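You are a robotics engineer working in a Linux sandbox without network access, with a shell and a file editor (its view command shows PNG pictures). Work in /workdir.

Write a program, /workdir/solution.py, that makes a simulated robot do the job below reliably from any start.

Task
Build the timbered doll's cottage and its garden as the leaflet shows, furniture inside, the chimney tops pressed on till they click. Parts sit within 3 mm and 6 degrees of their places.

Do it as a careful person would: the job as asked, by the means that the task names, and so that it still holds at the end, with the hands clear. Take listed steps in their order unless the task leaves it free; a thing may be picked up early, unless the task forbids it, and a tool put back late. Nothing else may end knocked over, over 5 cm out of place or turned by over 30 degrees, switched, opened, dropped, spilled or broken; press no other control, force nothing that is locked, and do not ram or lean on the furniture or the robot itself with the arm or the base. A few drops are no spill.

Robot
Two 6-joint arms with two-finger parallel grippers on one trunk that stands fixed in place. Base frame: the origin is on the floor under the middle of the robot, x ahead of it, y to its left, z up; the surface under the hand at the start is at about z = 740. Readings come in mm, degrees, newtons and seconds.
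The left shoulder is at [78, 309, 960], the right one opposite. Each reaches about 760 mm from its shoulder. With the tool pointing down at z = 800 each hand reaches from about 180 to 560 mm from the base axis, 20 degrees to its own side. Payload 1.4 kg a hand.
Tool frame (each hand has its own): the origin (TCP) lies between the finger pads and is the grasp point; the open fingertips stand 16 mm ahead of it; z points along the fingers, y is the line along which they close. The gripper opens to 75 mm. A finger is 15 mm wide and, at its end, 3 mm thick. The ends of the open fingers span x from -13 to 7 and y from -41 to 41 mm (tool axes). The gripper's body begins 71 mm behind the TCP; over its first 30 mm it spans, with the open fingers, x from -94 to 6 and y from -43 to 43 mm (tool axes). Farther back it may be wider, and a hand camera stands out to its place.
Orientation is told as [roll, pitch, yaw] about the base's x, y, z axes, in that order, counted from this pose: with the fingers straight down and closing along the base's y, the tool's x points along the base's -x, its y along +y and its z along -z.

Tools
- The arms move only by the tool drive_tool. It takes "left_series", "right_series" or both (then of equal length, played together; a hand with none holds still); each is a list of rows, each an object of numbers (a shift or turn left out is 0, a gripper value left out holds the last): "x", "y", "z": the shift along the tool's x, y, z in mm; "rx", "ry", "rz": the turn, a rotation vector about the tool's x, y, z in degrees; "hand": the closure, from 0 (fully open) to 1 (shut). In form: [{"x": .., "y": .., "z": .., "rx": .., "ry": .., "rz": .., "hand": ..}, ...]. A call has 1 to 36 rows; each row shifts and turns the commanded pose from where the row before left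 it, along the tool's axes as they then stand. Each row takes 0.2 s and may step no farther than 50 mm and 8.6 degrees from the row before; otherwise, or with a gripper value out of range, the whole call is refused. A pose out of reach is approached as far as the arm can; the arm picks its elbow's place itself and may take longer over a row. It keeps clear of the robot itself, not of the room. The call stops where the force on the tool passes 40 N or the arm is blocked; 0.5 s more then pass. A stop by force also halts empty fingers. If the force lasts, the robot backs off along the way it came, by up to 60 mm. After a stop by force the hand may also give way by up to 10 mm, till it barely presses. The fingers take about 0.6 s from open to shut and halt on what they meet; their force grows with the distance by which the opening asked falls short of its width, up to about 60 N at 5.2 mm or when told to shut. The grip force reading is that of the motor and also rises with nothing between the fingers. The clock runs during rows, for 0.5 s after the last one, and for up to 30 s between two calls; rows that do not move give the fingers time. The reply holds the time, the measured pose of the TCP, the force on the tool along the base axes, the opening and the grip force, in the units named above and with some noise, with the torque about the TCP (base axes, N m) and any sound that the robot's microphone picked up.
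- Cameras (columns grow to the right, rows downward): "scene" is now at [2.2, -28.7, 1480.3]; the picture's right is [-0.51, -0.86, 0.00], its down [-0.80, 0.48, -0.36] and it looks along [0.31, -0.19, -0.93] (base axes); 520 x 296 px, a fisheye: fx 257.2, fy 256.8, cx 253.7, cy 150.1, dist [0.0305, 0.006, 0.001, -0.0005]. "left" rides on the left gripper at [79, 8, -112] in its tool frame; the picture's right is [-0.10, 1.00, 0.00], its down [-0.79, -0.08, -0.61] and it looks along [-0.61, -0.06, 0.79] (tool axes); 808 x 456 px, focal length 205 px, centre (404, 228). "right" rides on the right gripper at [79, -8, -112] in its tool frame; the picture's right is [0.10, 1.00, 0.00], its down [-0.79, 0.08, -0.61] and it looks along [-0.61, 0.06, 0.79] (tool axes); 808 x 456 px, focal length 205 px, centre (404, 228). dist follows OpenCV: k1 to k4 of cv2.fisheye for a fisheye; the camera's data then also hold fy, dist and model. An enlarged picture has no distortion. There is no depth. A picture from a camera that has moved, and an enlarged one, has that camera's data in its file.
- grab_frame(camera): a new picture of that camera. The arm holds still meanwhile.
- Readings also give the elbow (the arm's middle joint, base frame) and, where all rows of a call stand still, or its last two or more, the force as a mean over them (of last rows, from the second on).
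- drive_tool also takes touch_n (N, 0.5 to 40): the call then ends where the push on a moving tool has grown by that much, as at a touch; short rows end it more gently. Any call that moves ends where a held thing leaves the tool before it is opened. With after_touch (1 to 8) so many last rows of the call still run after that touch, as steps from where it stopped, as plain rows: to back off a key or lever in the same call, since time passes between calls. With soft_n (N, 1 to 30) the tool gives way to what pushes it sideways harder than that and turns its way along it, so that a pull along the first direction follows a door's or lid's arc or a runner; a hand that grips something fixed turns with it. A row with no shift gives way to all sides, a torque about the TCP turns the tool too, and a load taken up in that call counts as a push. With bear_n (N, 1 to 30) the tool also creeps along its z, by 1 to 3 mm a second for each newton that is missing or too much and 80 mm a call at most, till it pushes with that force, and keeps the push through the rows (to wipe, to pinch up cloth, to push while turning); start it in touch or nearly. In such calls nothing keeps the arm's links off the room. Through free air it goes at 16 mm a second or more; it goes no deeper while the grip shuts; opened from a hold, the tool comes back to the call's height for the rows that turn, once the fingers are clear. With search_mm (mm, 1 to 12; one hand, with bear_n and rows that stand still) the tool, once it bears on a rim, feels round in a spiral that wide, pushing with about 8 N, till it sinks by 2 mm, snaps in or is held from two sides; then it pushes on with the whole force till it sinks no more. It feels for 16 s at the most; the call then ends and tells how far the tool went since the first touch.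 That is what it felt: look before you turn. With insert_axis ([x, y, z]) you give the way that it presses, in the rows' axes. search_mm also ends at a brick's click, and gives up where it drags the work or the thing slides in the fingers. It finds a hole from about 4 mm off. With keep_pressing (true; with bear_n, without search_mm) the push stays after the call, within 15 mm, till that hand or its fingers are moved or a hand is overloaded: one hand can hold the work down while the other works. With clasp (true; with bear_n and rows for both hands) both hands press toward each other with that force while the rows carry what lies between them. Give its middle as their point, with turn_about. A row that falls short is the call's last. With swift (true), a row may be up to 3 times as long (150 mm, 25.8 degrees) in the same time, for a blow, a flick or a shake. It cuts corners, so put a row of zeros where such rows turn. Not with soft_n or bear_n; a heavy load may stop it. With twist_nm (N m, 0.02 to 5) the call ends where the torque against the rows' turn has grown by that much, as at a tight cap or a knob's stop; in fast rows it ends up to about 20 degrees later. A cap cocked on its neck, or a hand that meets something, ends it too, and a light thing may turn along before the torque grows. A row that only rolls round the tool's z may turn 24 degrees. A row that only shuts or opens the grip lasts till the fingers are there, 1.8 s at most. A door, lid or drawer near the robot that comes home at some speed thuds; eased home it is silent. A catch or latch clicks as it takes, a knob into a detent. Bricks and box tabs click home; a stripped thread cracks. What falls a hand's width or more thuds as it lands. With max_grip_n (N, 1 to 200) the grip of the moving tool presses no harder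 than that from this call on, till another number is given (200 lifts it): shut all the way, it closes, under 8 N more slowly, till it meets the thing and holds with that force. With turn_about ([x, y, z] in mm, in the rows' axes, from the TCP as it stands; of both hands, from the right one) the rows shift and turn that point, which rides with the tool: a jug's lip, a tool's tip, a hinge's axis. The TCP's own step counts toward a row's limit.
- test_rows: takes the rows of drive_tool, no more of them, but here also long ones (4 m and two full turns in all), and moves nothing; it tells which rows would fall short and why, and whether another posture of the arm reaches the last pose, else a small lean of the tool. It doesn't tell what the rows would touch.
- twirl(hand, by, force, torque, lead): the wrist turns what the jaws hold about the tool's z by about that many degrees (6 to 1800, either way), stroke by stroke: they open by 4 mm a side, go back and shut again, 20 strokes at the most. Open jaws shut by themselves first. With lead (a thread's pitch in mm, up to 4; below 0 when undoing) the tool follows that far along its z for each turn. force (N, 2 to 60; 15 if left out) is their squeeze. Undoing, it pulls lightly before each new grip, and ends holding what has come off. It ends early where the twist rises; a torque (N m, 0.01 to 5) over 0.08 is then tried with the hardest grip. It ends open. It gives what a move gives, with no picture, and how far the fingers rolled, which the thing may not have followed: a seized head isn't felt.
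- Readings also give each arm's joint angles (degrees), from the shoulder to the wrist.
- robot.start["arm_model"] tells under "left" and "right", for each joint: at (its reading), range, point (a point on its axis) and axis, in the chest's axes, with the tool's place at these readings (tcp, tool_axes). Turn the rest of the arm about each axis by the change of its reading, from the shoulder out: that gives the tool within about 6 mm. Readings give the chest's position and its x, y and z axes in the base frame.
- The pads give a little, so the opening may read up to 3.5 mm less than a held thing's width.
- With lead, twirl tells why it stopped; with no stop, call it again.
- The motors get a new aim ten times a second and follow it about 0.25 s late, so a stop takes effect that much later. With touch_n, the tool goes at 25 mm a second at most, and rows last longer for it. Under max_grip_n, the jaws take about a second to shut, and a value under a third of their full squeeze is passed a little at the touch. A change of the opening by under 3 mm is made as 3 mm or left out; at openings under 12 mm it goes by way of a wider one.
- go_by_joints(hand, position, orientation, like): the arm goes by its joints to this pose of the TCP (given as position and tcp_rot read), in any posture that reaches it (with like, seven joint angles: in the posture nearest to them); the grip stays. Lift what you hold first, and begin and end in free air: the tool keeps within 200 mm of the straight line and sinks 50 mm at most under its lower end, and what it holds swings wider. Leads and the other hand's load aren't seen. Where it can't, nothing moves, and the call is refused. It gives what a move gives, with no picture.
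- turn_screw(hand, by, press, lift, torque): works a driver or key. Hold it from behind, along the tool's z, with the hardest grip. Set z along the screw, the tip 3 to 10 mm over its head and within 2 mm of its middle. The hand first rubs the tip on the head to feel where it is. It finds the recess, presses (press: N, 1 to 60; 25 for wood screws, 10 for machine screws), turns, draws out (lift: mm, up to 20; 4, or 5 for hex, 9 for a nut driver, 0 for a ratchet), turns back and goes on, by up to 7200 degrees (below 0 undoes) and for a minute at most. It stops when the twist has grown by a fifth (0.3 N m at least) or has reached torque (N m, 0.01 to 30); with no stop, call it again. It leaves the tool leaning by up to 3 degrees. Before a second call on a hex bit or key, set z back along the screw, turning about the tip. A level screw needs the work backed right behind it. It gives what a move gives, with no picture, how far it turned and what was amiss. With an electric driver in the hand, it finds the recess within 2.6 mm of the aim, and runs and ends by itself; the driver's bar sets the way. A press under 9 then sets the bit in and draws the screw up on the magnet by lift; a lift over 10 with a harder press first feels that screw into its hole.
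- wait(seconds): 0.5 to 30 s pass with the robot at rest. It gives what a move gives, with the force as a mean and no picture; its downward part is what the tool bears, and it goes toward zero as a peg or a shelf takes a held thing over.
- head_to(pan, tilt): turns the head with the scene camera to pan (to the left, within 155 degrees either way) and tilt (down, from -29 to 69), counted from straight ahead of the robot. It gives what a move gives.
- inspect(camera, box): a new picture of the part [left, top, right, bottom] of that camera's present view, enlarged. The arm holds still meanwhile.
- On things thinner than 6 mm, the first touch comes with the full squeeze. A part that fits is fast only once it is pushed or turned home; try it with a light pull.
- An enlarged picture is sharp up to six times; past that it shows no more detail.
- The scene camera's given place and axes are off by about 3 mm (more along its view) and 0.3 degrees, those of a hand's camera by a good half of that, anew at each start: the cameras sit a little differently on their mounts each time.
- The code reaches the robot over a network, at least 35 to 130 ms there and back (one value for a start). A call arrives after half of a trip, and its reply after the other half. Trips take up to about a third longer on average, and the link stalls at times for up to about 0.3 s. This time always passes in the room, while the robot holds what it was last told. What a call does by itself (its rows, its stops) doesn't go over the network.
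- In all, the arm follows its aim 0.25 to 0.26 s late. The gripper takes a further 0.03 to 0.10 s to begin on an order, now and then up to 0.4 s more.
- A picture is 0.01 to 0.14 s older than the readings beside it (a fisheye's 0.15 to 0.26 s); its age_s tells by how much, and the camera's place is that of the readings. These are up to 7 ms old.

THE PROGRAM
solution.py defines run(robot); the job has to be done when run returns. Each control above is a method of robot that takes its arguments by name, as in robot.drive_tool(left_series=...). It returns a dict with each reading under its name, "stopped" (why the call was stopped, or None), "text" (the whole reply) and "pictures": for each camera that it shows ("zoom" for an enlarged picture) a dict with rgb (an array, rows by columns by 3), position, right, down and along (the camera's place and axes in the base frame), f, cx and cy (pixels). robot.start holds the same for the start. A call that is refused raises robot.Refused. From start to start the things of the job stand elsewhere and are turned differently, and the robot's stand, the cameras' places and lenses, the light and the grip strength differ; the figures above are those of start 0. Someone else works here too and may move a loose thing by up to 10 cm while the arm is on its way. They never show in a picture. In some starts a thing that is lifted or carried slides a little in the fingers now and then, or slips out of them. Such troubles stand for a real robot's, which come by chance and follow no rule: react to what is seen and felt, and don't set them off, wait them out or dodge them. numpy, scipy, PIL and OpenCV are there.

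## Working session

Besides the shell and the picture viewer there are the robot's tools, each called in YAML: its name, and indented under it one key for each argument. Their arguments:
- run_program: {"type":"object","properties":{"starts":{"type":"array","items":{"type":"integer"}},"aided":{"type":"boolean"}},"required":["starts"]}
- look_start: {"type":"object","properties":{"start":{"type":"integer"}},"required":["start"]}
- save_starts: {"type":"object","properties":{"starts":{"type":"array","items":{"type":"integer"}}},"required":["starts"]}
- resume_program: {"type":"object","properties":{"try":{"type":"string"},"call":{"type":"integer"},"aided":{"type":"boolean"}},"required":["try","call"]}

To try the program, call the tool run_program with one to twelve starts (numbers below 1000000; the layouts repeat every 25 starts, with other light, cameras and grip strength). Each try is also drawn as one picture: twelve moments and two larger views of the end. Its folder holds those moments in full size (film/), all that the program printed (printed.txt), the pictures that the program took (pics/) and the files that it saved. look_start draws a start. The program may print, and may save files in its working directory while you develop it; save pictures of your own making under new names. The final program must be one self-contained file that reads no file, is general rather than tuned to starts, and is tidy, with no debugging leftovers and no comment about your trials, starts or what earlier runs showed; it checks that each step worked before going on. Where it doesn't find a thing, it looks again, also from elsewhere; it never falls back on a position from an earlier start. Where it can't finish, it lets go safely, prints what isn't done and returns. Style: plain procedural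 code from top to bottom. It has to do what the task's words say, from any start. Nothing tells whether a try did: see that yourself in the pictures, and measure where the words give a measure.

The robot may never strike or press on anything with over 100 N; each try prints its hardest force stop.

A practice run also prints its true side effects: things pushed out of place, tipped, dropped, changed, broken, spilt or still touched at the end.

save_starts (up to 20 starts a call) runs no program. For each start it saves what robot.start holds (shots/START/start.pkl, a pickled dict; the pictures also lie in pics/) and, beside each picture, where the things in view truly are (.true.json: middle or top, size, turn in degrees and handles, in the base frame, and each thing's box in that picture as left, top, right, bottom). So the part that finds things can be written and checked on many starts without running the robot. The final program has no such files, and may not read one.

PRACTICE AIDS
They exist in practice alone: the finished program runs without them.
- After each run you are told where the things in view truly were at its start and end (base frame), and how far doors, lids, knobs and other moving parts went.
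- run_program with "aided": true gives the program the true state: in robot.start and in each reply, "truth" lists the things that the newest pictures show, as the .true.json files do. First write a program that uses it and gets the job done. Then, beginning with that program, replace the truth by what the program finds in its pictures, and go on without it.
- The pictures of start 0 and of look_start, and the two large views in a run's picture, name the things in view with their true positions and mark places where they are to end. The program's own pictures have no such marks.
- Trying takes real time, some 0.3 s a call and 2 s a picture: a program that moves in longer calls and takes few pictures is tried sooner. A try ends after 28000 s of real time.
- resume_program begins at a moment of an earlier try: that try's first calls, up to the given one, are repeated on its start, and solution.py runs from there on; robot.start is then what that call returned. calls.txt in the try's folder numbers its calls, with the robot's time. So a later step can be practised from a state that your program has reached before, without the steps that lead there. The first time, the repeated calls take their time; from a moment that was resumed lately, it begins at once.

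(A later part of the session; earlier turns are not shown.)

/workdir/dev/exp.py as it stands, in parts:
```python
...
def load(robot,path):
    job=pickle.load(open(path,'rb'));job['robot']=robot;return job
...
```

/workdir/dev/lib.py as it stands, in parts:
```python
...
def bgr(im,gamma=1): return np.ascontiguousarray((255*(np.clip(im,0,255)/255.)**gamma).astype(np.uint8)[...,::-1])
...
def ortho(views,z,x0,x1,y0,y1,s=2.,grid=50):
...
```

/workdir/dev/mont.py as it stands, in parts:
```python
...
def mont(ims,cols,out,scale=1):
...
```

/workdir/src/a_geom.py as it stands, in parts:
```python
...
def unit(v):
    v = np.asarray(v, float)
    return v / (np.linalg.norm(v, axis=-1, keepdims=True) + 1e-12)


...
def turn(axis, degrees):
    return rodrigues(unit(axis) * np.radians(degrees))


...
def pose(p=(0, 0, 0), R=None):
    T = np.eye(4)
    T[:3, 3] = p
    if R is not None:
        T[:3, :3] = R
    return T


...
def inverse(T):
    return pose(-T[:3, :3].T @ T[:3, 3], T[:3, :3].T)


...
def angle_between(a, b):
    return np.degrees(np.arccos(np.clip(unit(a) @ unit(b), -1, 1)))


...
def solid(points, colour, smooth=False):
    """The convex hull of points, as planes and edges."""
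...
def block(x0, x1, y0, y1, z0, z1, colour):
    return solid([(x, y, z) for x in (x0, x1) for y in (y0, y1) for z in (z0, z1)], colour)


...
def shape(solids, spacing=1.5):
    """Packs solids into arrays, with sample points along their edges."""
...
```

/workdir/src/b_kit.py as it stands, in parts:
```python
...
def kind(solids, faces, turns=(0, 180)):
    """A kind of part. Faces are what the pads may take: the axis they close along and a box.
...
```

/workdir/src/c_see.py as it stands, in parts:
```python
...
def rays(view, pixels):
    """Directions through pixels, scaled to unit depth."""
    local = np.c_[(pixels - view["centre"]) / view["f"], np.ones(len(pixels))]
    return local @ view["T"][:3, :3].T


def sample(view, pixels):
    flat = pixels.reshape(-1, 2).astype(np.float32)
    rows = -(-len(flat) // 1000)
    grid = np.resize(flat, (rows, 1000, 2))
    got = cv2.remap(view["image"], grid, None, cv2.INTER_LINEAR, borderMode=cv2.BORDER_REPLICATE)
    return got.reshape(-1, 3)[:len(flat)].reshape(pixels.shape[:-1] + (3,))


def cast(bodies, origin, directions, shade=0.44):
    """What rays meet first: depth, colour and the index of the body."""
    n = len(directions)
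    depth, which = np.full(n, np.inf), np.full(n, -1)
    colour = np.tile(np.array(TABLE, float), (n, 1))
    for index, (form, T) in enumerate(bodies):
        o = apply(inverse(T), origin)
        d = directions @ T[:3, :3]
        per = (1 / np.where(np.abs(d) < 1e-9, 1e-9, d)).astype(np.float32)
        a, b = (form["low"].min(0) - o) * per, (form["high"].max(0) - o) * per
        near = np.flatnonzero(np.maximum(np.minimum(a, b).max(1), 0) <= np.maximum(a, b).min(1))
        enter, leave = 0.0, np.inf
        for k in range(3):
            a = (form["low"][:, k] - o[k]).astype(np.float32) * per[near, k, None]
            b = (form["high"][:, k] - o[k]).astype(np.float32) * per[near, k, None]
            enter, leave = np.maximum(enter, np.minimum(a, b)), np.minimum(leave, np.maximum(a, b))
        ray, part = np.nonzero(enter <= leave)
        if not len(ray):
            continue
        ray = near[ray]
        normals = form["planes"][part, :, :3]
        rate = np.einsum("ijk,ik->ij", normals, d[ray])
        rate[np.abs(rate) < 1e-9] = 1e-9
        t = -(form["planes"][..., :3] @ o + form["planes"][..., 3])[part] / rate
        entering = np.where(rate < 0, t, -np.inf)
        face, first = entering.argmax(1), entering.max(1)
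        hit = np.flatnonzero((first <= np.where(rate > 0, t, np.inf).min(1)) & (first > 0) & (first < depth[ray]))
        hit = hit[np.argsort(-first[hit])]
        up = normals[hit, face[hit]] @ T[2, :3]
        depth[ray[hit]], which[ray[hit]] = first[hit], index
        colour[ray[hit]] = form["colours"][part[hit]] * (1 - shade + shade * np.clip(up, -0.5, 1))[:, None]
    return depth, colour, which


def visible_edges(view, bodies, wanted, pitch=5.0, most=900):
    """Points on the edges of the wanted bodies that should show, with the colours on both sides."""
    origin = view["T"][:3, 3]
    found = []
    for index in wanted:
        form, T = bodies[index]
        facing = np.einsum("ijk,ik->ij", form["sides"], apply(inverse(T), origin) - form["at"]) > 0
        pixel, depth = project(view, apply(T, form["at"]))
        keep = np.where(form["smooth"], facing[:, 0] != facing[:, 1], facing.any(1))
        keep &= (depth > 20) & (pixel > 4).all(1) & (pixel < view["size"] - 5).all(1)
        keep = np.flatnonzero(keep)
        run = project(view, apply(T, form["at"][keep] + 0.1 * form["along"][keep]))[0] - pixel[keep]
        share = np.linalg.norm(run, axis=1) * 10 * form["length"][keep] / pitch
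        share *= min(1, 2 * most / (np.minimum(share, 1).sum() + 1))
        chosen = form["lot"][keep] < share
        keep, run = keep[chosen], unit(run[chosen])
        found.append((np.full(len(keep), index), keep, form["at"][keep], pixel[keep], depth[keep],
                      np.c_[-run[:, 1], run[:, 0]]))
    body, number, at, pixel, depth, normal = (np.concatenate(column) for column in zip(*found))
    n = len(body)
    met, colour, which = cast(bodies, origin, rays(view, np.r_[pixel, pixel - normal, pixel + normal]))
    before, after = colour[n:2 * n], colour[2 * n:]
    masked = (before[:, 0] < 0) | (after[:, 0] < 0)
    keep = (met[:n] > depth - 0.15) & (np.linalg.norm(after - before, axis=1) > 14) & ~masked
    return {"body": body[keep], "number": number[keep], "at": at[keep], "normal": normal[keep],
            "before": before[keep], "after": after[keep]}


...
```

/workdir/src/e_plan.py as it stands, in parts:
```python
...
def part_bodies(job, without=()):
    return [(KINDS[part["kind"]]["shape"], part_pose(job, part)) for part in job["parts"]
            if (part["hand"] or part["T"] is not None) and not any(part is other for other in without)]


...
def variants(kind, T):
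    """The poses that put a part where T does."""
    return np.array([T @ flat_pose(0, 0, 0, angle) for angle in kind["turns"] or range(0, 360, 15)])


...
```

```bash
cd /workdir && cat src/g_look.py dev/lib.py dev/exp.py dev/world.py dev/mont.py solution.py
```

```text
# ---------------------------------------------------------------------------
# Looking
# ---------------------------------------------------------------------------

def scenery(job, without=()):
    """All that is known to be there; the fixed bodies come first."""
    return FIXED + part_bodies(job, without) + [body for arm in job["arms"].values() for body in arm_bodies(arm)]


def set_gain(view, bodies):
    """Estimates the picture's brightness and colour cast from the known bodies in it."""
    pixels = np.mgrid[5:view["size"][0]:18, 5:view["size"][1]:18].reshape(2, -1).T.astype(float)
    _, colour, which = cast(bodies, view["T"][:3, 3], rays(view, pixels))
    known = (which >= 0) & (colour[:, 0] > 0)
    if known.sum() > 20:
        view["gain"] = np.median(sample(view, pixels[known]) / colour[known], axis=0).clip(0.15, 4)


def zoom_box(pixels, size, least):
    """A box of the picture around pixels, shaped like least and no smaller."""
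    pixels = np.clip(pixels, 0, size)
    half = np.minimum(np.array(least) / 2 * max(1.0, (np.ptp(pixels, axis=0) / least).max()), size / 2)
    middle = np.clip((pixels.min(0) + pixels.max(0)) / 2, half, size - half)
    return [int(v) for v in np.r_[middle - half, middle + half]]


def hand_picture(job, hand, points=None):
    """A view from a hand's camera, enlarged around points if there are any, as the arm's model places it."""
    arm = job["arms"][hand]
    T = camera_model(arm, arm["q"], arm["errors"])[0]
    if points is None:
        return make_view(job["robot"].grab_frame(camera=hand)["pictures"][hand], T)
    wide = dict(arm["lens"], T=T)
    box = zoom_box(project(wide, points)[0], wide["size"], wide["size"] / 6)
    return make_view(job["robot"].inspect(camera=hand, box=box)["pictures"]["zoom"], T)


def look(job, hand, points=None):
    """Takes a view with a hand's camera and places it by the fixed things in it, which teaches the arm's model."""
    arm, view, bodies = job["arms"][hand], hand_picture(job, hand, points), scenery(job)
    H = camera_model(arm, arm["q"], arm["errors"])[1]
    cov = H @ arm["doubt"] @ H.T + MODEL_NOISE
    set_gain(view, bodies)
    blur = view["f"] * (np.sqrt(np.trace(cov[:3, :3])) / 250 + np.sqrt(np.trace(cov[3:, 3:])))
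    search = int(min(40, 2 * blur)) if blur > 5 else 0
    loose = cov + spread(3, 1)
    T, sure, found = fit([view], bodies, range(len(FIXED)), view["T"], loose, True, (8, 5, 3, 2)[not search:], search)
    view["found"] = found
    if found > 0.5:
        learn_arm(arm, arm["q"], T, sure + MODEL_NOISE)
        view["T"] = nudged(T, sure @ np.linalg.solve(sure + cov, twist_between(T, view["T"])))
        set_gain(view, bodies)
    return view


def fisheye_pixels(picture, points):
    local = apply(inverse(camera_pose(picture)), points)
    radius = np.hypot(local[..., 0], local[..., 1]) + 1e-9
    angle = np.arctan2(radius, local[..., 2])
    bent = angle * (1 + sum(k * angle ** (2 * n + 2) for n, k in enumerate(picture["dist"])))
    return [picture["cx"], picture["cy"]] + local[..., :2] * (bent / radius)[..., None] * [picture["f"], picture["fy"]]


def scene_picture(job, points):
    """An enlarged view of points from the head's camera."""
    wide = job["overview"]
    pixels = fisheye_pixels(wide, apply(job["kit"] @ inverse(job["eye"]), points))
    box = zoom_box(pixels, np.array(np.shape(wide["rgb"])[1::-1]), (86, 86))
    picture = job["robot"].inspect(camera="scene", box=box)["pictures"]["zoom"]
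    view = make_view(picture, job["eye"] @ inverse(job["kit"]) @ camera_pose(picture))
    set_gain(view, scenery(job))
    return view


def box_corners(low, high):
    return np.array([(x, y, z) for x in (low[0], high[0]) for y in (low[1], high[1]) for z in (low[2], high[2])], float)


def find_kit(job):
    """Finds the lawn, and by it the kit's frame."""
    robot = job["robot"]
    note_reply(job, robot.head_to(pan=0, tilt=60))
    job["overview"] = wide = robot.grab_frame(camera="scene")["pictures"]["scene"]
    grid = np.stack(np.meshgrid(np.arange(150, 900, 3.0), np.arange(-500, 500, 3.0), [762.0], indexing="ij"), -1)[:, :, 0]
    plan = cv2.remap(np.asarray(wide["rgb"], np.float32), fisheye_pixels(wide, grid).astype(np.float32), None, cv2.INTER_LINEAR)
    green = np.log(plan[..., 1] + 10) - np.log(plan[..., [0, 2]] + 10).mean(-1)
    lawn = (green > np.median(green) + 0.2).astype(np.float32)
    score = 2 * cv2.boxFilter(lawn, -1, (83, 57), normalize=False) - cv2.boxFilter(lawn, -1, (95, 69), normalize=False)
    job["kit"] = pose(grid[np.unravel_index(score.argmax(), score.shape)] + [28, 0, -LAWN_Z])
    view = scene_picture(job, box_corners((-200, -180, 0), (70, 180, 70)))
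    T, _, found = fit([view], FIXED, range(len(FIXED)), view["T"], spread(15, 1.5), True, (8, 5, 3, 2), 20)
    job["kit"] = job["kit"] @ view["T"] @ inverse(T)
    for arm in job["arms"].values():
        arm["kit"] = inverse(job["kit"])
    return found > 0.5


def view_candidates(arm, target):
    """Tool poses from which the hand's camera sees target above its fingers, and the camera's places."""
    azimuth, elevation, distance, roll = (a.ravel() for a in np.meshgrid(
        np.arange(0, 360, 15), (25, 40, 55, 70, 85), (170, 230, 300, 380), np.arange(0, 360, 30)))
    frames = Rotation.from_euler("ZYZ", np.c_[azimuth, 90 + elevation, roll], degrees=True).as_matrix()
    places = target - frames[:, :, 2] * distance[:, None]
    tools = []
    for raised in (-14, -30):
        cameras = np.tile(np.eye(4), (len(frames), 1, 1))
        cameras[:, :3, :3], cameras[:, :3, 3] = frames @ turn(X, raised), places
        tools.append(cameras @ inverse(mount_of(arm)))
    return np.concatenate(tools), np.tile(places, (2, 1))


def go_to_view(job, hand, points, dislike, keep_off=()):
    """Takes a hand to where its camera sees points; dislike rates directions from them. Tells whether it could."""
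    arm, target = job["arms"][hand], points.mean(0)
    tools, places = view_candidates(arm, target)
    q, cost = rough_joints(arm, tools)
    away = np.linalg.norm(places - target, axis=1)
    cost = cost + dislike(unit(places - target)) + (away / 300) ** 2 + np.linalg.norm((q - arm["q"]) * LEVERS, axis=1) / 900
    cost[(tools[:, 2, 3] < 40) | (away < 1.3 * np.ptp(points, axis=0).max())] = np.inf
    around = tuple(np.concatenate(pair) for pair in zip(surroundings(job, hand), obstacles(FIXED[:1] + list(keep_off))))
    others = FIXED + part_bodies(job) + arm_bodies(job["arms"][other_hand(hand)]) + [(TRUNK, arm["kit"])]
    options = []
    for k in np.argsort(cost)[:400]:
        if cost[k] == np.inf or options and cost[k] > min(options)[0] or len(options) > 40:
            break
        if arm_clearance(arm, around, q[k], arm["width"], 30, load_of(arm)) >= 25:
            hidden = (1 - cast(others, places[k], points - places[k])[0]) * away[k] > 3
            options.append((cost[k] + 5 * hidden.mean(), k))
    for _, k in sorted(options)[:3]:
        if plan_path(job, hand, q[k]) is not None:
            travel(job, hand, q[k])
            return True
    return False


def from_direction(direction):
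    return lambda directions: 8 * (1 - directions @ unit(direction))


def calibrate_mount(job, hand):
    """Finds how the camera sits on the hand, from the open fingers in its picture."""
    arm = job["arms"][hand]
    fingers = list(zip(FINGER_SHAPES, finger_poses(np.eye(4), arm["width"])))
    view = hand_picture(job, hand, apply(tool_of(arm), box_corners((-10, -50, -25), (10, 50, 22))))
    view["T"] = arm["mount"]
    T, _, found = fit([view], fingers + [(PALM_MASK, np.eye(4))], (0, 1), arm["mount"], spread(2, 0.02), True, (12, 8, 5, 3), 20)
    if found > 0.4:
        arm["mount"] = T
        arm["doubt"][MOUNT, MOUNT] = spread(0.3, 0.17)
    return view, found


def calibrate_arm(job, hand):
    """Looks at the cottage's base from several sides, till the arm's model foretells what is seen."""
    side = 1 if hand == "left" else -1
    base = box_corners((-110, -125, LAWN_Z), (55, 125, LAWN_Z + 5))
    for direction in ((-0.5, 0.3, 1), (-1, 0.2, 0.8), (-0.3, 1, 0.8), (-0.7, -0.3, 1), (-0.7, 0.7, 0.6), (0, 0.3, 1)):
        if go_to_view(job, hand, base, from_direction(np.multiply(direction, (1, side, 1))), job["unsure"]):
            view = look(job, hand)
            view = look(job, hand, base)

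import glob,pickle,sys,time,os
for _f in sorted(glob.glob('/workdir/src/[a-y]_*.py')): exec(compile(open(_f).read(),_f,'exec'))
np.set_printoptions(precision=2,suppress=True,linewidth=160)
def render(view,bodies,step=1):
    w,h=view['size'];g=np.mgrid[0:h:step,0:w:step];px=np.c_[g[1].ravel(),g[0].ravel()].astype(float)
    out=np.concatenate([cast(bodies,view['T'][:3,3],rays(view,px[i:i+20000]))[1] for i in range(0,len(px),20000)])
    return out.reshape(g.shape[1:]+(3,))
def bgr(im,gamma=1): return np.ascontiguousarray((255*(np.clip(im,0,255)/255.)**gamma).astype(np.uint8)[...,::-1])
def overlay(view,bodies,wanted=None,scale=2,gamma=.75,crop=None):
    im=cv2.resize(bgr(view['image'],gamma),None,fx=scale,fy=scale,interpolation=cv2.INTER_CUBIC)
    e=visible_edges(view,bodies,range(len(bodies)) if wanted is None else wanted,pitch=2,most=4000)
    if len(e['at']):
        px=project(view,edge_points(e,bodies))[0]
        off,q=edge_matches(view,e,px,3);r,w=pick_matches(off,q,np.zeros(len(px)),1.)
        for p,ww in zip(px,w):
            cv2.circle(im,tuple(int(v) for v in ((p+.5)*scale-.5)*16),12,(255,255,0) if ww>.1 else (255,0,255),-1,cv2.LINE_AA,4)
    if crop is not None:
        c=(project(view,np.array(crop[0],float))[0]*scale).astype(int);r=crop[1]
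        im=cv2.getRectSubPix(im,(2*r,2*r),(float(c[0]),float(c[1])))
    return im
from mont import mont
def ortho(views,z,x0,x1,y0,y1,s=2.,grid=50):
    xs=np.arange(x1,x0,-1/s);ys=np.arange(y1,y0,-1/s)
    G=np.stack(np.broadcast_arrays(xs[:,None],ys[None,:],z),-1);out=np.zeros(G.shape,np.float32);best=np.zeros(G.shape[:2])
    for v in views:
        px,d=project(v,G);m=np.minimum(px,v['size']-1-px).min(-1);im=cv2.remap(v['image'],px.astype(np.float32),None,cv2.INTER_LINEAR)
        k=(m>best)&(d>0);out[k]=im[k];best[k]=m[k]
    im=bgr(out,.8)
    if grid:
        for x in range(int(x0//grid+1)*grid,int(x1),grid): cv2.putText(im,str(x),(0,int((x1-x)*s)+4),0,.4,(255,0,0));cv2.line(im,(35,int((x1-x)*s)),(45,int((x1-x)*s)),(255,0,0))
        for y in range(int(y0//grid+1)*grid,int(y1),grid): cv2.putText(im,str(y),(int((y1-y)*s)-10,10),0,.4,(255,0,0));cv2.line(im,(int((y1-y)*s),14),(int((y1-y)*s),24),(255,0,0))
        for x in range(int(x0//grid+1)*grid,int(x1),grid):
            for y in range(int(y0//grid+1)*grid,int(y1),grid): cv2.drawMarker(im,(int((y1-y)*s),int((x1-x)*s)),(255,0,0),0,5)
    return im
def planeview(view,T,a,b,c,val,ra,rb,s=6.,grid=10,gamma=.6):
    """rectify on plane coord c=val of frame T; image right = axis a, image up = axis b"""
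    u=np.arange(ra[0],ra[1],1/s);w=np.arange(rb[1],rb[0],-1/s);G=np.zeros((len(w),len(u),3));G[...,a]=u[None];G[...,b]=w[:,None];G[...,c]=val
    px=project(view,apply(T,G))[0];im=bgr(cv2.remap(view['image'],px.astype(np.float32),None,cv2.INTER_CUBIC),gamma)
    for x in range(int(ra[0]//grid+1)*grid,int(ra[1]),grid):
        cv2.putText(im,str(x),(int((x-ra[0])*s)-8,10),0,.35,(255,0,0))
        for y in range(int(rb[0]//grid+1)*grid,int(rb[1]),grid):
            cv2.drawMarker(im,(int((x-ra[0])*s),int((rb[1]-y)*s)),(0,0,255),0,4);cv2.putText(im,str(y),(0,int((rb[1]-y)*s)+4),0,.35,(255,0,0))
    return im
from lib import *
import lib
def begin(robot):
    job={'robot':robot,'arms':{h:make_arm(robot.start,h) for h in HANDS},'dice':np.random.default_rng(0),'parts':[],'eye':np.eye(4),'kit':pose((520,0,749)),
         'unsure':[(shape([block(-290,80,-500,500,0,85,MASK)],999),np.eye(4))]}
    hold=list(HOLDERS)
    for k,goal,depth in STEPS:
        p={'kind':k,'goal':goal,'depth':depth,'T':None,'hand':None}
        for h in hold:
            if h[0]==k: p['T']=flat_pose(h[1],h[2]);hold.remove(h);break
        job['parts'].append(p)
    for h,s in(('left',1),('right',-1)):
        a=job['arms'][h];a['kit']=inverse(job['kit']);a['park']=solve_joints(a,pose([200,420*s,980],turn(Z,30*s)@DOWN))[0]
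        drive(job,h,eased(a['q'],a['park'],70))
    print('kit',find_kit(job),job['kit'][:3,3])
    FV=[]
    for h in HANDS:
        a=job['arms'][h];m0=a['mount']
        for w in(30,0,75):
            set_opening(job,h,w);v=hand_picture(job,h,apply(tool_of(a),box_corners((-10,-50,-25),(10,50,22))));v['T']=m0;v['image']=v['image'].astype(np.uint8);FV.append((h,a['width'],v))
        calibrate_mount(job,h)
        calibrate_arm(job,h);travel(job,h,a['park'])
    pickle.dump(FV,open('fingers.pkl','wb'))
    return job
def save(job,name='job.pkl'): pickle.dump({k:v for k,v in job.items() if k!='robot'},open(name,'wb'))
def load(robot,path):
    job=pickle.load(open(path,'rb'));job['robot']=robot;return job
def with_truth(job,s):
    from world import fake_job
    for p,f in zip(job['parts'],fake_job(s)['parts']):
        if p['T'] is None: p['T']=f['T']
def pname(job,kind,n=0): return [p for p in job['parts'] if p['kind']==kind][n]
def tell(job,h,tag,ref=None):
    a=job['arms'][h];r=job['reply'];T=tool_of(a)
    d=twist_between(ref,T) if ref is not None else np.r_[T[:3,3],0,0,0]
    print(tag,'t=%.1f'%r['clock'],'d',d[:3],np.degrees(d[3:]),'lag',command_of(a)-a['q'],'F',a['force'],'w',a['width'],'g',r[h+'_grasp_force'],r['stopped'] or '')
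def approach(job,h,goal,rise=20,rows=5,bias=np.zeros(6),**kw):
    a=job['arms'][h]
    qs=[joints_for(a,shifted(goal,Z*rise*(1-k/rows))) for k in range(rows+1)]
    s=np.sign(qs[-1]-qs[0]);s[[0,4,5]]=1
    back=np.zeros(6);back[[0,4,5]]=-1.0
    cmds=ramp(command_of(a),qs[0]+back-s*FRICTION+bias,3)+[qs[0]+back*.5+bias]+[q+s*FRICTION+bias+back*max(0,.5-k/4) for k,q in enumerate(qs)]
    drive(job,h,cmds,**kw)
    return qs[-1]-a['q']
def measure(job,p,views,cov=spread(2,1.5)):
    B=scenery(job,[p]);T0=part_pose(job,p);B.append((KINDS[p['kind']]['shape'],T0))
    T,C,f=fit(views,B,[len(B)-1],T0,cov,reaches=(14,8,5,3,2))
    if p['hand']: p['in hand']=inverse(tool_of(job['arms'][p['hand']]))@T
    else: p['T']=T
    return T,f
def cart(job,h,poses,still=1,opening=None,**kw):
    a=job['arms'][h];rows=rows_through(a['aim'],poses)+[{'x':0.} for _ in range(still)]
    if opening is not None: rows[0]['hand']=1-opening/75
    if len(poses): a['aim']=poses[-1]
    return send_rows(job,h,rows,**kw)
def reck(a,T): return chain(a,joints_for(a,T))[0]
def settle0(job,h,goal,n=6,tol=.5):
    a=job['arms'][h];A=reck(a,goal);b=a.get('b',np.zeros(6))
    for i in range(n):
        cart(job,h,[shifted(nudged(A,b),z*Z) for z in (15,11,7,3,0)])
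        e=twist_between(tool_of(a),goal);b=b+e*(1 if i==0 else .7)
        if np.linalg.norm(e[:2])<tol and abs(e[2])<2: break
    a['b']=b;return i
from lib import *
import json
OFF=pickle.load(open('/workdir/dev/OFF.pkl','rb'))
NAMES={'stair flight':'stair','brick fireplace':'fireplace','loft floor':'loft','attic cot':'cot','slate roof':'roof','chimney stack':'chimney'}
def truth(s):
    th={}
    for f in glob.glob(f'/workdir/shots/{s}/pics/*.true.json'):
        for t in json.load(open(f))['things']: th[t['name']]=t
    return th
def fake_job(s):
    st=pickle.load(open(f'/workdir/shots/{s}/start.pkl','rb'));K=OFF[s]
    job={'arms':{h:make_arm(st,h) for h in HANDS},'dice':np.random.default_rng(0),'parts':[]}
    for a in job['arms'].values(): a['kit']=pose(-K)
    hold=list(HOLDERS);th=truth(s)
    for k,goal,depth in STEPS:
        p={'kind':k,'goal':goal,'depth':depth,'T':None,'hand':None}
        for h in hold:
            if h[0]==k: p['T']=flat_pose(h[1],h[2]);hold.remove(h);break
        for n,kk in NAMES.items():
            if kk==k and n in th:
                t=th[n];c=np.array(t['centre'])-K;p['T']=flat_pose(c[0],c[1],0 if t['foot_top_z'][0]>745 or t['tilt'] else -9,t['yaw']+(90 if k!='fireplace' else 90))
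        job['parts'].append(p)
    return job
import sys,cv2,numpy as np
def mont(ims,cols,out,scale=1):
    ims=[cv2.imread(i) if isinstance(i,str) else i for i in ims]
    if scale!=1: ims=[cv2.resize(i,None,fx=scale,fy=scale,interpolation=cv2.INTER_AREA if scale<1 else cv2.INTER_CUBIC) for i in ims]
    h=max(i.shape[0] for i in ims);w=max(i.shape[1] for i in ims)
    rows=(len(ims)+cols-1)//cols
    M=np.zeros((rows*h,cols*w,3),np.uint8)
    for k,i in enumerate(ims):
        if i.ndim==2: i=np.dstack([i]*3)
        M[k//cols*h:k//cols*h+i.shape[0],k%cols*w:k%cols*w+i.shape[1]]=i
    cv2.imwrite(out,M)
if __name__=='__main__':
    mont(sys.argv[4:],int(sys.argv[2]),sys.argv[1],float(sys.argv[3]))
import sys; sys.path.insert(0,'/workdir/dev')
from exp import *
def run(robot):
    job=begin(robot);V=[]
    for h,ys in(('left',(390,200,0)),('right',(-390,-200))):
        for y in ys:
            tile=box_corners((-290,y-115,0),(70,y+115,1))
            ok=go_to_view(job,h,box_corners((-200,y-80,0),(-20,y+80,1)),from_direction(Z),job['unsure'])
            w=look(job,h)
            for x0,x1 in((-295,-100),(-120,75)):
                v=look(job,h,box_corners((x0,y-110,0),(x1,y+110,20)));v['arms']=[b for a in job['arms'].values() for b in arm_bodies(a)]
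                v['image']=v['image'].astype(np.uint8);v['tile']=(x0,x1,y);V.append(v)
            print(h,y,ok,w['found'],v['found'],v['T'][:3,3],v['f'])
        travel(job,h,job['arms'][h]['park'])
    pickle.dump(V,open('V.pkl','wb'));save(job)
```

```bash
cd /workdir && rm -f dev/V5.pkl dev/V5b.pkl dev/V5c.pkl && cat > dev/t.py <<'E'
from lib import *
ims=[]
for s in (1,2,8,11,13,16):
    V=pickle.load(open(f'/workdir/runs/021_start{s}/V.pkl','rb'))
    for v in V: v['image']=v['image'].astype(np.float32)
    ims.append(ortho(V,0,-310,90,-520,520,s=.9,grid=100))
mont(ims,2,'/workdir/v/a.png')
E
python3 dev/t.py; df -h /workdir | tail -1
```

```text
/dev/vda        252G  2.6G   79G   4% /
```

View /workdir/v/a.png

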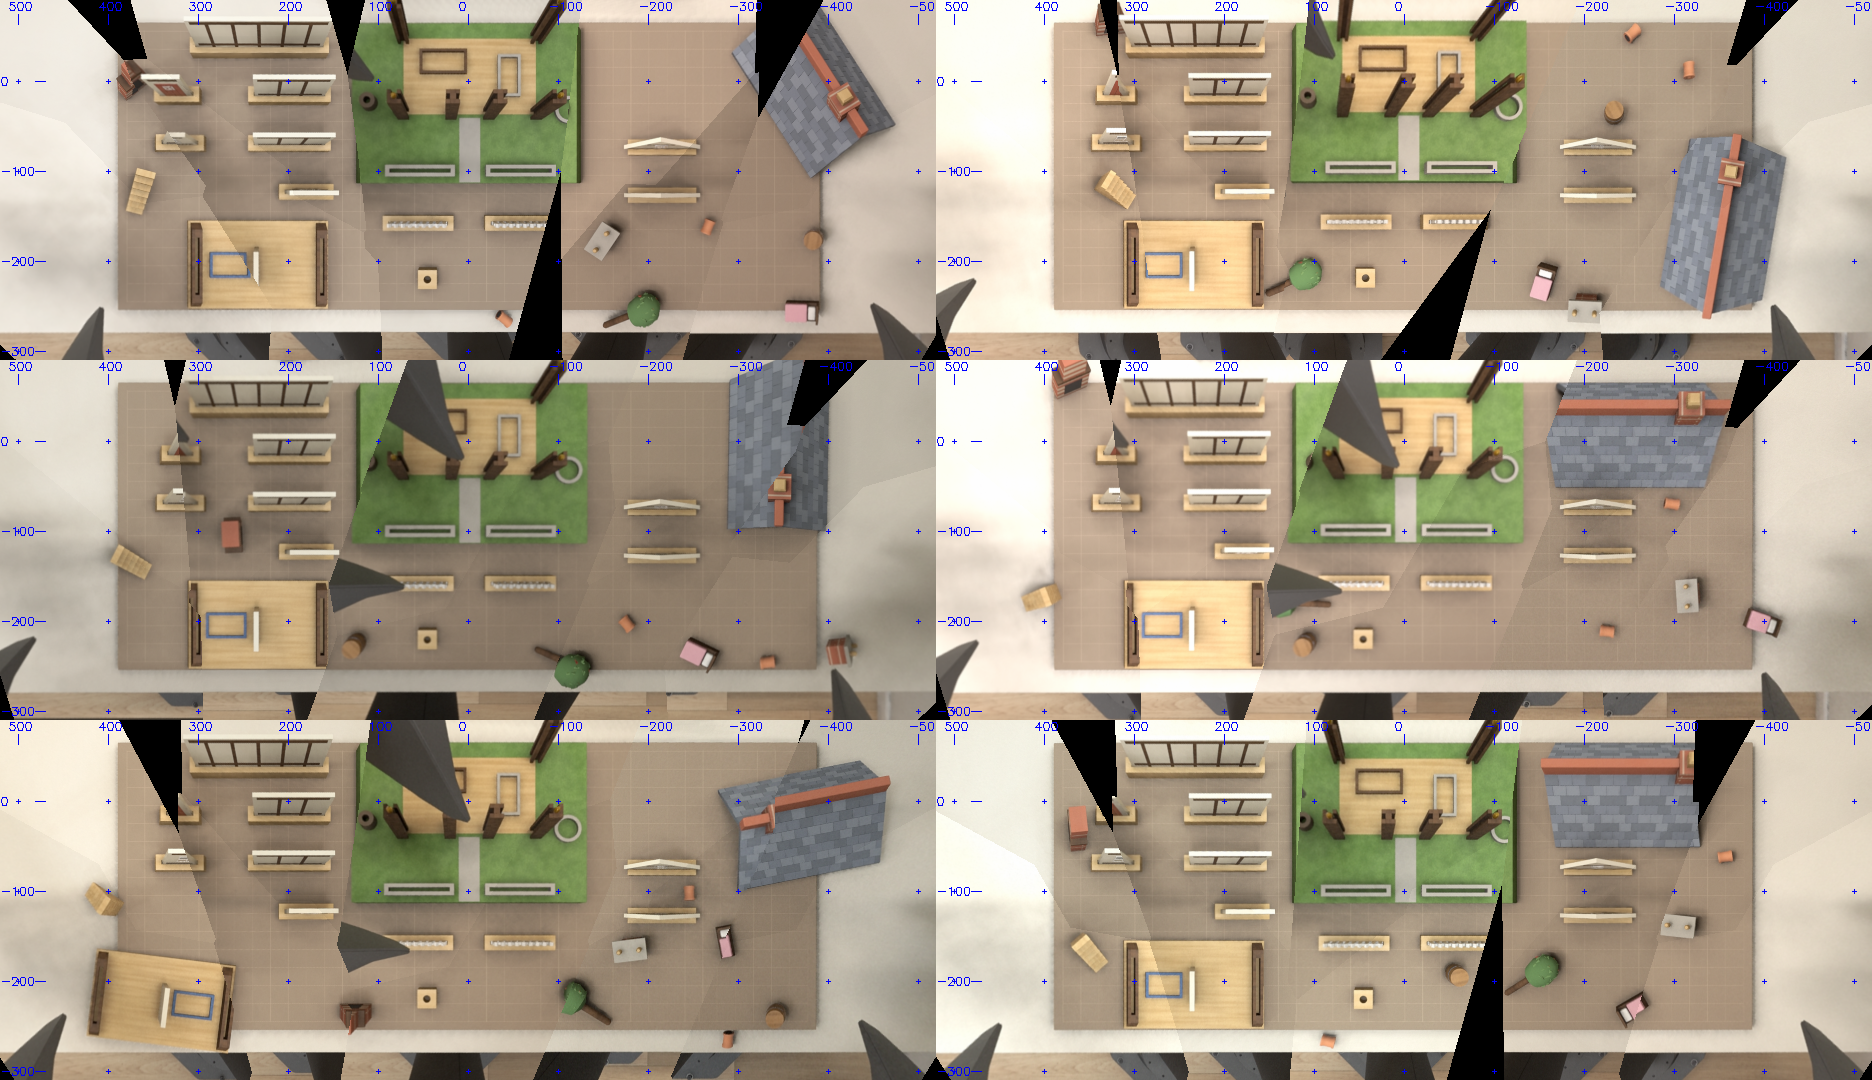

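```bash
cd /workdir && python3 - <<'E'
import re
p='src/c_see.py';s=open(p).read()
s=s.replace('''def cast(bodies, origin, directions, shade=0.44):
    """What rays meet first: depth, colour and the index of the body."""
    n = len(directions)
    depth, which = np.full(n, np.inf), np.full(n, -1)
    colour = np.tile(np.array(TABLE, float), (n, 1))
    for index, (form, T) in enumerate(bodies):
''','''def light_on(up):
    """How bright a face is whose normal points so far up."""
    return 0.56 + 0.44 * np.clip(up, -0.5, 1)


def cast(bodies, origin, directions):
    """What rays meet first: its depth, its colour as lit, and its normal."""
    n = len(directions)
    depth, facing = np.full(n, np.inf), np.tile(Z, (n, 1))
    colour = np.tile(np.array(TABLE, float), (n, 1))
    for form, T in bodies:
''')
s=s.replace('''        up = normals[hit, face[hit]] @ T[2, :3]
        depth[ray[hit]], which[ray[hit]] = first[hit], index
        colour[ray[hit]] = form["colours"][part[hit]] * (1 - shade + shade * np.clip(up, -0.5, 1))[:, None]
    return depth, colour, which
''','''        depth[ray[hit]], colour[ray[hit]] = first[hit], form["colours"][part[hit]]
        facing[ray[hit]] = normals[hit, face[hit]] @ T[:3, :3].T
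    return depth, colour * light_on(facing[:, 2:]), facing
''')
s=s.replace("met, colour, which = cast(","met, colour, _ = cast(")
open(p,'w').write(s)
p='src/g_look.py';s=open(p).read()
s=s.replace('''    _, colour, which = cast(bodies, view["T"][:3, 3], rays(view, pixels))
    known = (which >= 0) & (colour[:, 0] > 0)''','''    depth, colour, _ = cast(bodies, view["T"][:3, 3], rays(view, pixels))
    known = np.isfinite(depth) & (colour[:, 0] > 0)''')
open(p,'w').write(s)
E
cat > src/h_find.py <<'E'


# ---------------------------------------------------------------------------
# Finding parts: trying many poses against what the known things leave unexplained
# ---------------------------------------------------------------------------

ASPECTS = unit(np.c_[np.cos(2.39996 * np.arange(200)), np.sin(2.39996 * np.arange(200)),
                     np.tan(np.arcsin(np.linspace(-0.995, 0.995, 200)))])
GROUND_CORNER, GROUND_CELL = np.array([-330.0, -600.0]), 3.0
TABLE_TOP = shape([block(TABLE_FRONT + 3, 500, -600, 600, -30, TABLE_Z, TABLE)], 999)
BACKDROP = shape([block(-3000, 3000, -3000, 3000, -60, -40, MASK),
                  solid([(x, y, z) for y in (-290, 290) for x, z in ((80, TABLE_Z), (245, 275), (400, 275), (400, TABLE_Z))], MASK)], 999)


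def tone(colours):
    """Brightness and two measures of hue."""
    colours = np.maximum(colours, 0)
    light = colours.mean(-1)
    red, green, blue = np.moveaxis(colours, -1, 0) / (light + 12)
    return np.stack([np.log(light + 12), red - blue, 2 * green - red - blue], -1).astype(np.float32)


def mismatch(seen, expected):
    """How badly tones agree; shade is forgiven more than hue."""
    d = seen - expected
    return np.log1p((d[..., 0] / np.where(d[..., 0] < 0, 0.5, 0.25)) ** 2 + (d[..., 1] / 0.11) ** 2 + (d[..., 2] / 0.11) ** 2)


def weigh(view, bodies, scale):
    """Adds to a view its tones, how badly bodies explain them, and the depth of those, at scale pixels a cell."""
    pixels = np.mgrid[:view["size"][1]:scale, :view["size"][0]:scale][::-1].transpose(1, 2, 0).astype(float)
    bodies = bodies + [(TABLE_TOP, np.eye(4)), (BACKDROP, np.eye(4))]
    depth, colour, _ = cast(bodies, view["T"][:3, 3], rays(view, pixels.reshape(-1, 2)))
    depth = np.where((colour[:, 0] > 0) & np.isfinite(depth), depth, 0).reshape(pixels.shape[:2]).astype(np.float32)
    seen, expected = tone(sample(view, pixels) / view["gain"]), tone(colour).reshape(pixels.shape[:2] + (3,))
    miss = np.min([mismatch(seen, np.roll(expected, (a, b), (0, 1))) for a in (-1, 0, 1) for b in (-1, 0, 1)], 0)
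    depth[cv2.erode(depth, np.ones((5, 5))) == 0] = 0
    depth[[0, -1]] = depth[:, [0, -1]] = 0
    return dict(view, scale=scale, evidence=np.dstack([seen, np.minimum(miss, 2.5), depth]))


def aspects_of(kind):
    """For each of the directions: points of a kind that show from there, their tones and normals, and its area."""
    if "aspects" not in kind:
        found, dice = [], np.random.default_rng(0)
        for direction in ASPECTS:
            across = unit(np.cross(direction, (0.01, 0.02, 1)))
            frame = np.array([across, np.cross(direction, across), direction])
            corners = kind["shape"]["points"] @ frame.T
            low, span = corners.min(0), np.ptp(corners, axis=0)
            spots = (low + span * np.c_[(np.mgrid[:20, :20].reshape(2, -1).T + dice.random((400, 2))) / 20, np.full(400, 0.5)]) @ frame
            origin = kind["middle"] + 3000 * direction
            depth, colour, normal = cast([(kind["shape"], np.eye(4))], origin, spots - origin)
            hits = np.flatnonzero(np.isfinite(depth))
            k = hits[np.linspace(0, len(hits) - 1, 110).astype(int)]
            found.append((origin + (spots - origin)[k] * depth[k, None], tone(colour[k] / light_on(normal[k, 2:])),
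                          normal[k], span[0] * span[1] * len(hits) / 400))
        kind["aspects"] = [np.array(column, np.float32) for column in zip(*found)]
    return kind["aspects"]


def rests_of(kind):
    """The ways in which a kind of part can lie on a flat top, as poses with its middle over the origin."""
    if "rests" not in kind:
        planes, rests, marks = ConvexHull(kind["shape"]["points"]).equations, [], []
        heights = -(planes[:, :3] @ kind["middle"] + planes[:, 3])
        for normal, height in sorted(zip(planes[:, :3], heights), key=lambda face: face[1]):
            stable = ((normal * height) @ planes[:, :3].T - heights).max() < 1e-3
            if stable and all(mark @ normal < 0.98 for mark in marks):
                marks += [turn(Z, angle) @ normal for angle in kind["turns"] or range(0, 360, 10)]
                R = turn(np.cross(normal, -Z) + 1e-6 * X, angle_between(normal, -Z))
                rests.append(pose(height * Z - R @ kind["middle"], R))
        kind["rests"] = np.array(rests)
    return kind["rests"]


def ground_under(bodies):
    """The heights of the tops of bodies, on a grid over the table."""
    cells = np.stack(np.meshgrid(np.arange(160), np.arange(400), indexing="ij"), -1).reshape(-1, 2)
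    spots = np.c_[GROUND_CORNER + GROUND_CELL * cells, np.zeros(len(cells))]
    depth = cast(bodies, 1e5 * Z, spots - 1e5 * Z)[0]
    return np.maximum(1e5 * (1 - depth), TABLE_Z).reshape(160, 400)


def dropped(kind, poses, ground):
    """The poses moved up or down till they touch the ground."""
    points = kind["skin"][::1 + len(kind["skin"]) // 250] @ poses[:, :3, :3].transpose(0, 2, 1) + poses[:, None, :3, 3]
    cell = np.clip(np.round((points[..., :2] - GROUND_CORNER) / GROUND_CELL), 0, np.array(ground.shape) - 1).astype(int)
    poses[:, 2, 3] += (ground[cell[..., 0], cell[..., 1]] - points[..., 2]).max(1)
    return poses


def support_for(kind, poses, views):
    """For each pose, how much better the views are explained with the part there, and over what area it shows."""
    points, tones, normals, areas = aspects_of(kind)
    R, middles = poses[:, :3, :3].astype(np.float32), poses[:, :3, :3] @ kind["middle"] + poses[:, :3, 3]
    total, shown = np.zeros(len(poses)), np.zeros(len(poses))
    for view in views:
        aspect = (np.einsum("ijk,ij->ik", R, view["T"][:3, 3] - middles) @ ASPECTS.T).argmax(1)
        M = (inverse(view["T"]) @ poses).astype(np.float32)
        local = points[aspect] @ M[:, :3, :3].transpose(0, 2, 1) + M[:, None, :3, 3]
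        rows, columns = view["evidence"].shape[:2]
        u, v = (np.clip((view["centre"][k] + view["f"] * local[..., k] / np.maximum(local[..., 2], 1)) / view["scale"] + 0.5,
                        0, last).astype(int) for k, last in enumerate((columns - 1, rows - 1)))
        seen = view["evidence"].reshape(-1, 5)[v * columns + u]
        expected = tones[aspect]
        expected[..., 0] += np.log(light_on(np.einsum("ijk,ik->ij", normals[aspect], R[:, 2])))
        visible = (local[..., 2] < seen[..., 4] + 4) & (local[..., 2] > 20)
        total += ((seen[..., 3] - np.minimum(mismatch(seen[..., :3], expected), 2.5)) * visible).mean(1) * areas[aspect]
        shown += visible.mean(1) * areas[aspect]
    return total, shown


def jostled(kind, poses, twists):
    """Poses shifted, and turned about the part's middle."""
    middles = poses[:, :3, :3] @ kind["middle"] + poses[:, :3, 3]
    moved = poses.copy()
    moved[:, :3, :3] = Rotation.from_rotvec(twists[:, 3:]).as_matrix() @ poses[:, :3, :3]
    moved[:, :3, 3] = middles + twists[:, :3] - moved[:, :3, :3] @ kind["middle"]
    return moved


def climb(poses, rate, vary):
    """Improves poses by trial, giving up the worse ones as it goes. Returns the best few and their rating."""
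    ratings = rate(poses)
    for count, step in ((150, 1), (100, 1), (70, 0.8), (50, 0.6), (36, 0.5), (26, 0.4), (20, 0.3), (16, 0.2), (12, 0.15), (12, 0.1)):
        best = np.argsort(-ratings)[:count]
        poses, ratings, tries = poses[best], ratings[best], 600 // count
        varied = vary(np.repeat(poses, tries, 0), step)
        rated = rate(varied).reshape(-1, tries)
        better = np.flatnonzero(rated.max(1) > ratings)
        poses[better], ratings[better] = varied[better * tries + rated.argmax(1)[better]], rated.max(1)[better]
    best = np.argsort(-ratings)
    return poses[best], ratings[best]


def search_table(kind, views, ground, dice):
    """Likely poses of a lying or standing part in weighed views, and how much each explains."""
    points, tones, _, _ = aspects_of(kind)
    rests, view, count = rests_of(kind), views[0], 30000
    evidence = view["evidence"].reshape(-1, 5)
    odd = np.where(evidence[:, 4] > 0, evidence[:, 3], 0).astype(float) ** 3 + 1e-9
    cell = dice.choice(len(odd), count, p=odd / odd.sum())
    rest, spot = dice.integers(len(rests), size=count), dice.integers(points.shape[1], size=count)
    aspect = (rests[:, 2, :3] @ ASPECTS.T).argmax(1)[rest]
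    best = np.argsort(mismatch(evidence[cell, :3], tones[aspect, spot]) - evidence[cell, 3] + dice.random(count))[:2500]
    poses = jostled(kind, rests[rest[best]], np.outer(dice.uniform(0, 2 * np.pi, len(best)), np.eye(6)[5]))
    anchors = np.einsum("ijk,ik->ij", poses[:, :3, :3], points[aspect, spot][best]) + poses[:, :3, 3]
    sight = rays(view, np.c_[np.divmod(cell[best], view["evidence"].shape[1])][:, ::-1] * view["scale"])
    origin = view["T"][:3, 3]
    poses[:, :3, 3] += origin + sight * (anchors[:, 2:] - origin[2]) / np.minimum(sight[:, 2:], -0.01) - anchors

    def rate(trials):
        total, _ = support_for(kind, trials, views)
        tilt = 1 - (trials[:, 2, :3] @ level.T).max(1)
        return total - np.abs(total) * np.minimum(0.5 * tilt, 0.2)

    def vary(trials, step):
        twists = dice.normal(0, step, (len(trials), 6)) * np.r_[[1.5 + kind["size"] / 12] * 3, 0.15, 0.15, 0.3]
        twists[:, 3:5] *= dice.random((len(trials), 1)) < 0.35
        return dropped(kind, jostled(kind, trials, twists), ground)

    level = np.concatenate([variants(kind, rest)[:, 2, :3] for rest in rests])
    return climb(dropped(kind, poses, ground), rate, vary)
E
cat > dev/t.py <<'E'
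from lib import *
for k,K in KINDS.items():
    t=time.time();aspects_of(K);r=rests_of(K);print(k,len(K['skin']),'%.2f'%(time.time()-t),[tuple(np.round(x[2,:3],2).tolist()) for x in r])
E
python3 dev/t.py
```

```text
stair 1232 0.14 [(1.0, 0.0, 0.0), (-1.0, 0.0, 0.0), (0.0, 0.76, -0.65), (0.0, -1.0, 0.0), (0.0, 0.0, 1.0)]
fireplace 1094 0.14 [(0.0, 1.0, 0.01), (1.0, 0.0, 0.01), (0.0, 0.0, 1.0), (0.0, 0.0, -1.0)]
side wall 1259 0.13 [(1.0, 0.0, 0.0), (0.0, 0.0, 1.0), (0.0, 0.0, -1.0), (0.0, 1.0, 0.0)]
long wall 300 0.13 [(1.0, 0.0, 0.0), (0.0, 0.0, 1.0), (0.0, 0.0, -1.0), (0.0, 1.0, 0.0)]
door 870 0.14 [(1.0, 0.0, 0.0), (0.0, 1.0, 0.0), (0.0, 0.0, 1.0), (0.0, 0.0, -1.0)]
window 1112 0.13 [(1.0, 0.0, 0.0), (0.0, 1.0, 0.0), (0.0, 0.0, -1.0), (0.0, 0.0, 1.0)]
loft 978 0.12 [(0.0, 0.0, 1.0), (-0.0, -0.21, -0.98), (0.0, 0.0, -1.0), (0.0, 0.21, -0.98), (0.63, 0.0, -0.77), (-0.63, 0.0, -0.77), (1.0, 0.0, 0.0), (-1.0, 0.0, 0.0), (0.0, -1.0, 0.0), (0.0, 1.0, 0.0)]
cot 600 0.13 [(0.0, 0.0, 1.0), (0.0, 0.16, -0.99), (1.0, 0.0, 0.0), (-1.0, 0.0, 0.0), (0.0, -1.0, 0.0), (0.0, 1.0, 0.0)]
gable 580 0.12 [(1.0, 0.0, 0.0), (0.0, 0.0, 1.0), (-0.0, -0.71, -0.71)]
roof 1389 0.13 [(0.81, -0.01, -0.59), (-0.81, -0.01, -0.59), (0.0, 0.0, 1.0), (-0.0, -0.08, -1.0), (0.0, 1.0, 0.0), (0.0, -1.0, 0.0)]
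chimney 653 0.13 [(1.0, 0.0, 0.05), (0.0, 0.0, 1.0), (0.0, 0.96, 0.29), (-0.59, 0.0, -0.81), (0.0, 0.0, -1.0), (-0.0, -0.79, -0.62), (0.17, -0.63, -0.76), (0.17, 0.63, -0.76)]
pot 152 0.20 [(-0.16, 0.99, 0.0), (0.0, 0.0, 1.0), (0.0, 0.0, -1.0)]
barrel 484 0.16 [(-0.99, 0.16, 0.0), (0.0, 0.0, -1.0), (0.0, 0.0, 1.0)]
tree 801 0.17 [(-0.96, 0.15, 0.24), (0.86, -0.44, -0.24), (0.53, 0.27, -0.8), (0.0, 0.0, -1.0), (0.0, 0.0, 1.0)]
fence 811 0.13 [(-1.0, 0.0, 0.0), (0.0, 0.0, 1.0), (0.0, 0.0, -1.0), (0.0, 1.0, -0.05)]
```

```bash
cd /workdir && python3 - <<'E'
p='src/h_find.py';s=open(p).read()
s=s.replace('''            stable = ((normal * height) @ planes[:, :3].T - heights).max() < 1e-3
            if stable and all(mark @ normal < 0.98 for mark in marks):
''','''            slant = planes[:, :3] @ normal
            margin = ((heights - height * slant) / np.sqrt(1.00001 - slant ** 2))[slant < 0.9999].min()
            if (margin > 0.1 * height or normal[2] < -0.999) and all(mark @ normal < 0.98 for mark in marks):
''')
open(p,'w').write(s)
E
cat > dev/t.py <<'E'
from lib import *
for k,K in KINDS.items():
    print(k,[tuple(np.round(x[2,:3],2).tolist()) for x in rests_of(K)])
dice=np.random.default_rng(0)
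s=int(sys.argv[1])
V=pickle.load(open(f'/workdir/runs/021_start{s}/V.pkl','rb'));job=pickle.load(open(f'/workdir/runs/021_start{s}/job.pkl','rb'))
t=time.time();B=FIXED+part_bodies(job);ground=ground_under(B);print('ground',time.time()-t)
ims=[]
for v in V:
    v['image']=v['image'].astype(np.float32);t=time.time()
    w=weigh(v,B+v['arms'],2);t1=time.time()-t
    ims.append(np.hstack([cv2.resize(bgr(v['image']),None,fx=.5,fy=.5),np.dstack([w['evidence'][...,3]*100*(w['evidence'][...,4]>0)]*3).astype(np.uint8)]))
    print('%.2f'%t1,v['gain'])
mont(ims,2,'/workdir/v/a.png')
E
python3 dev/t.py 8
```

```text
stair [(1.0, 0.0, 0.0), (-1.0, 0.0, 0.0), (0.0, 0.76, -0.65), (0.0, -1.0, 0.0), (0.0, 0.0, 1.0)]
fireplace [(0.0, 1.0, 0.01), (1.0, 0.0, 0.01), (0.0, 0.0, 1.0), (0.0, 0.0, -1.0)]
side wall [(1.0, 0.0, 0.0), (0.0, 0.0, 1.0)]
long wall [(1.0, 0.0, 0.0), (0.0, 0.0, 1.0)]
door [(1.0, 0.0, 0.0), (0.0, 1.0, 0.0), (0.0, 0.0, 1.0)]
window [(1.0, 0.0, 0.0), (0.0, 0.0, 1.0)]
loft [(0.0, 0.0, 1.0), (-0.0, -0.21, -0.98)]
cot [(0.0, 0.0, 1.0), (0.0, 0.16, -0.99), (1.0, 0.0, 0.0), (-1.0, 0.0, 0.0), (0.0, -1.0, 0.0), (0.0, 1.0, 0.0)]
gable [(1.0, 0.0, 0.0), (0.0, 0.0, 1.0)]
roof [(0.0, 0.0, 1.0), (-0.0, -0.08, -1.0), (0.0, 1.0, 0.0), (0.0, -1.0, 0.0)]
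chimney [(1.0, 0.0, 0.05), (0.0, 0.0, 1.0), (0.0, 0.96, 0.29), (-0.59, 0.0, -0.81), (-0.0, -0.79, -0.62)]
pot [(-0.16, 0.99, 0.0), (0.0, 0.0, 1.0), (0.0, 0.0, -1.0)]
barrel [(-0.99, 0.16, 0.0), (0.0, 0.0, -1.0), (0.0, 0.0, 1.0)]
tree [(-0.96, 0.15, 0.24), (0.86, -0.44, -0.24), (0.0, 0.0, -1.0), (0.0, 0.0, 1.0)]
fence [(-1.0, 0.0, 0.0), (0.0, 0.0, 1.0), (0.0, 0.0, -1.0)]
ground 0.19510746002197266
0.67 [0.98 1.01 1.04]
0.63 [1.01 1.05 1.08]
0.61 [0.88 0.9  0.95]
0.74 [0.89 0.91 0.95]
0.64 [0.82 0.84 0.88]
0.73 [0.84 0.86 0.91]
0.60 [0.9  0.92 0.95]
0.61 [0.81 0.84 0.88]
0.59 [0.86 0.88 0.92]
0.66 [0.9  0.92 0.96]
```

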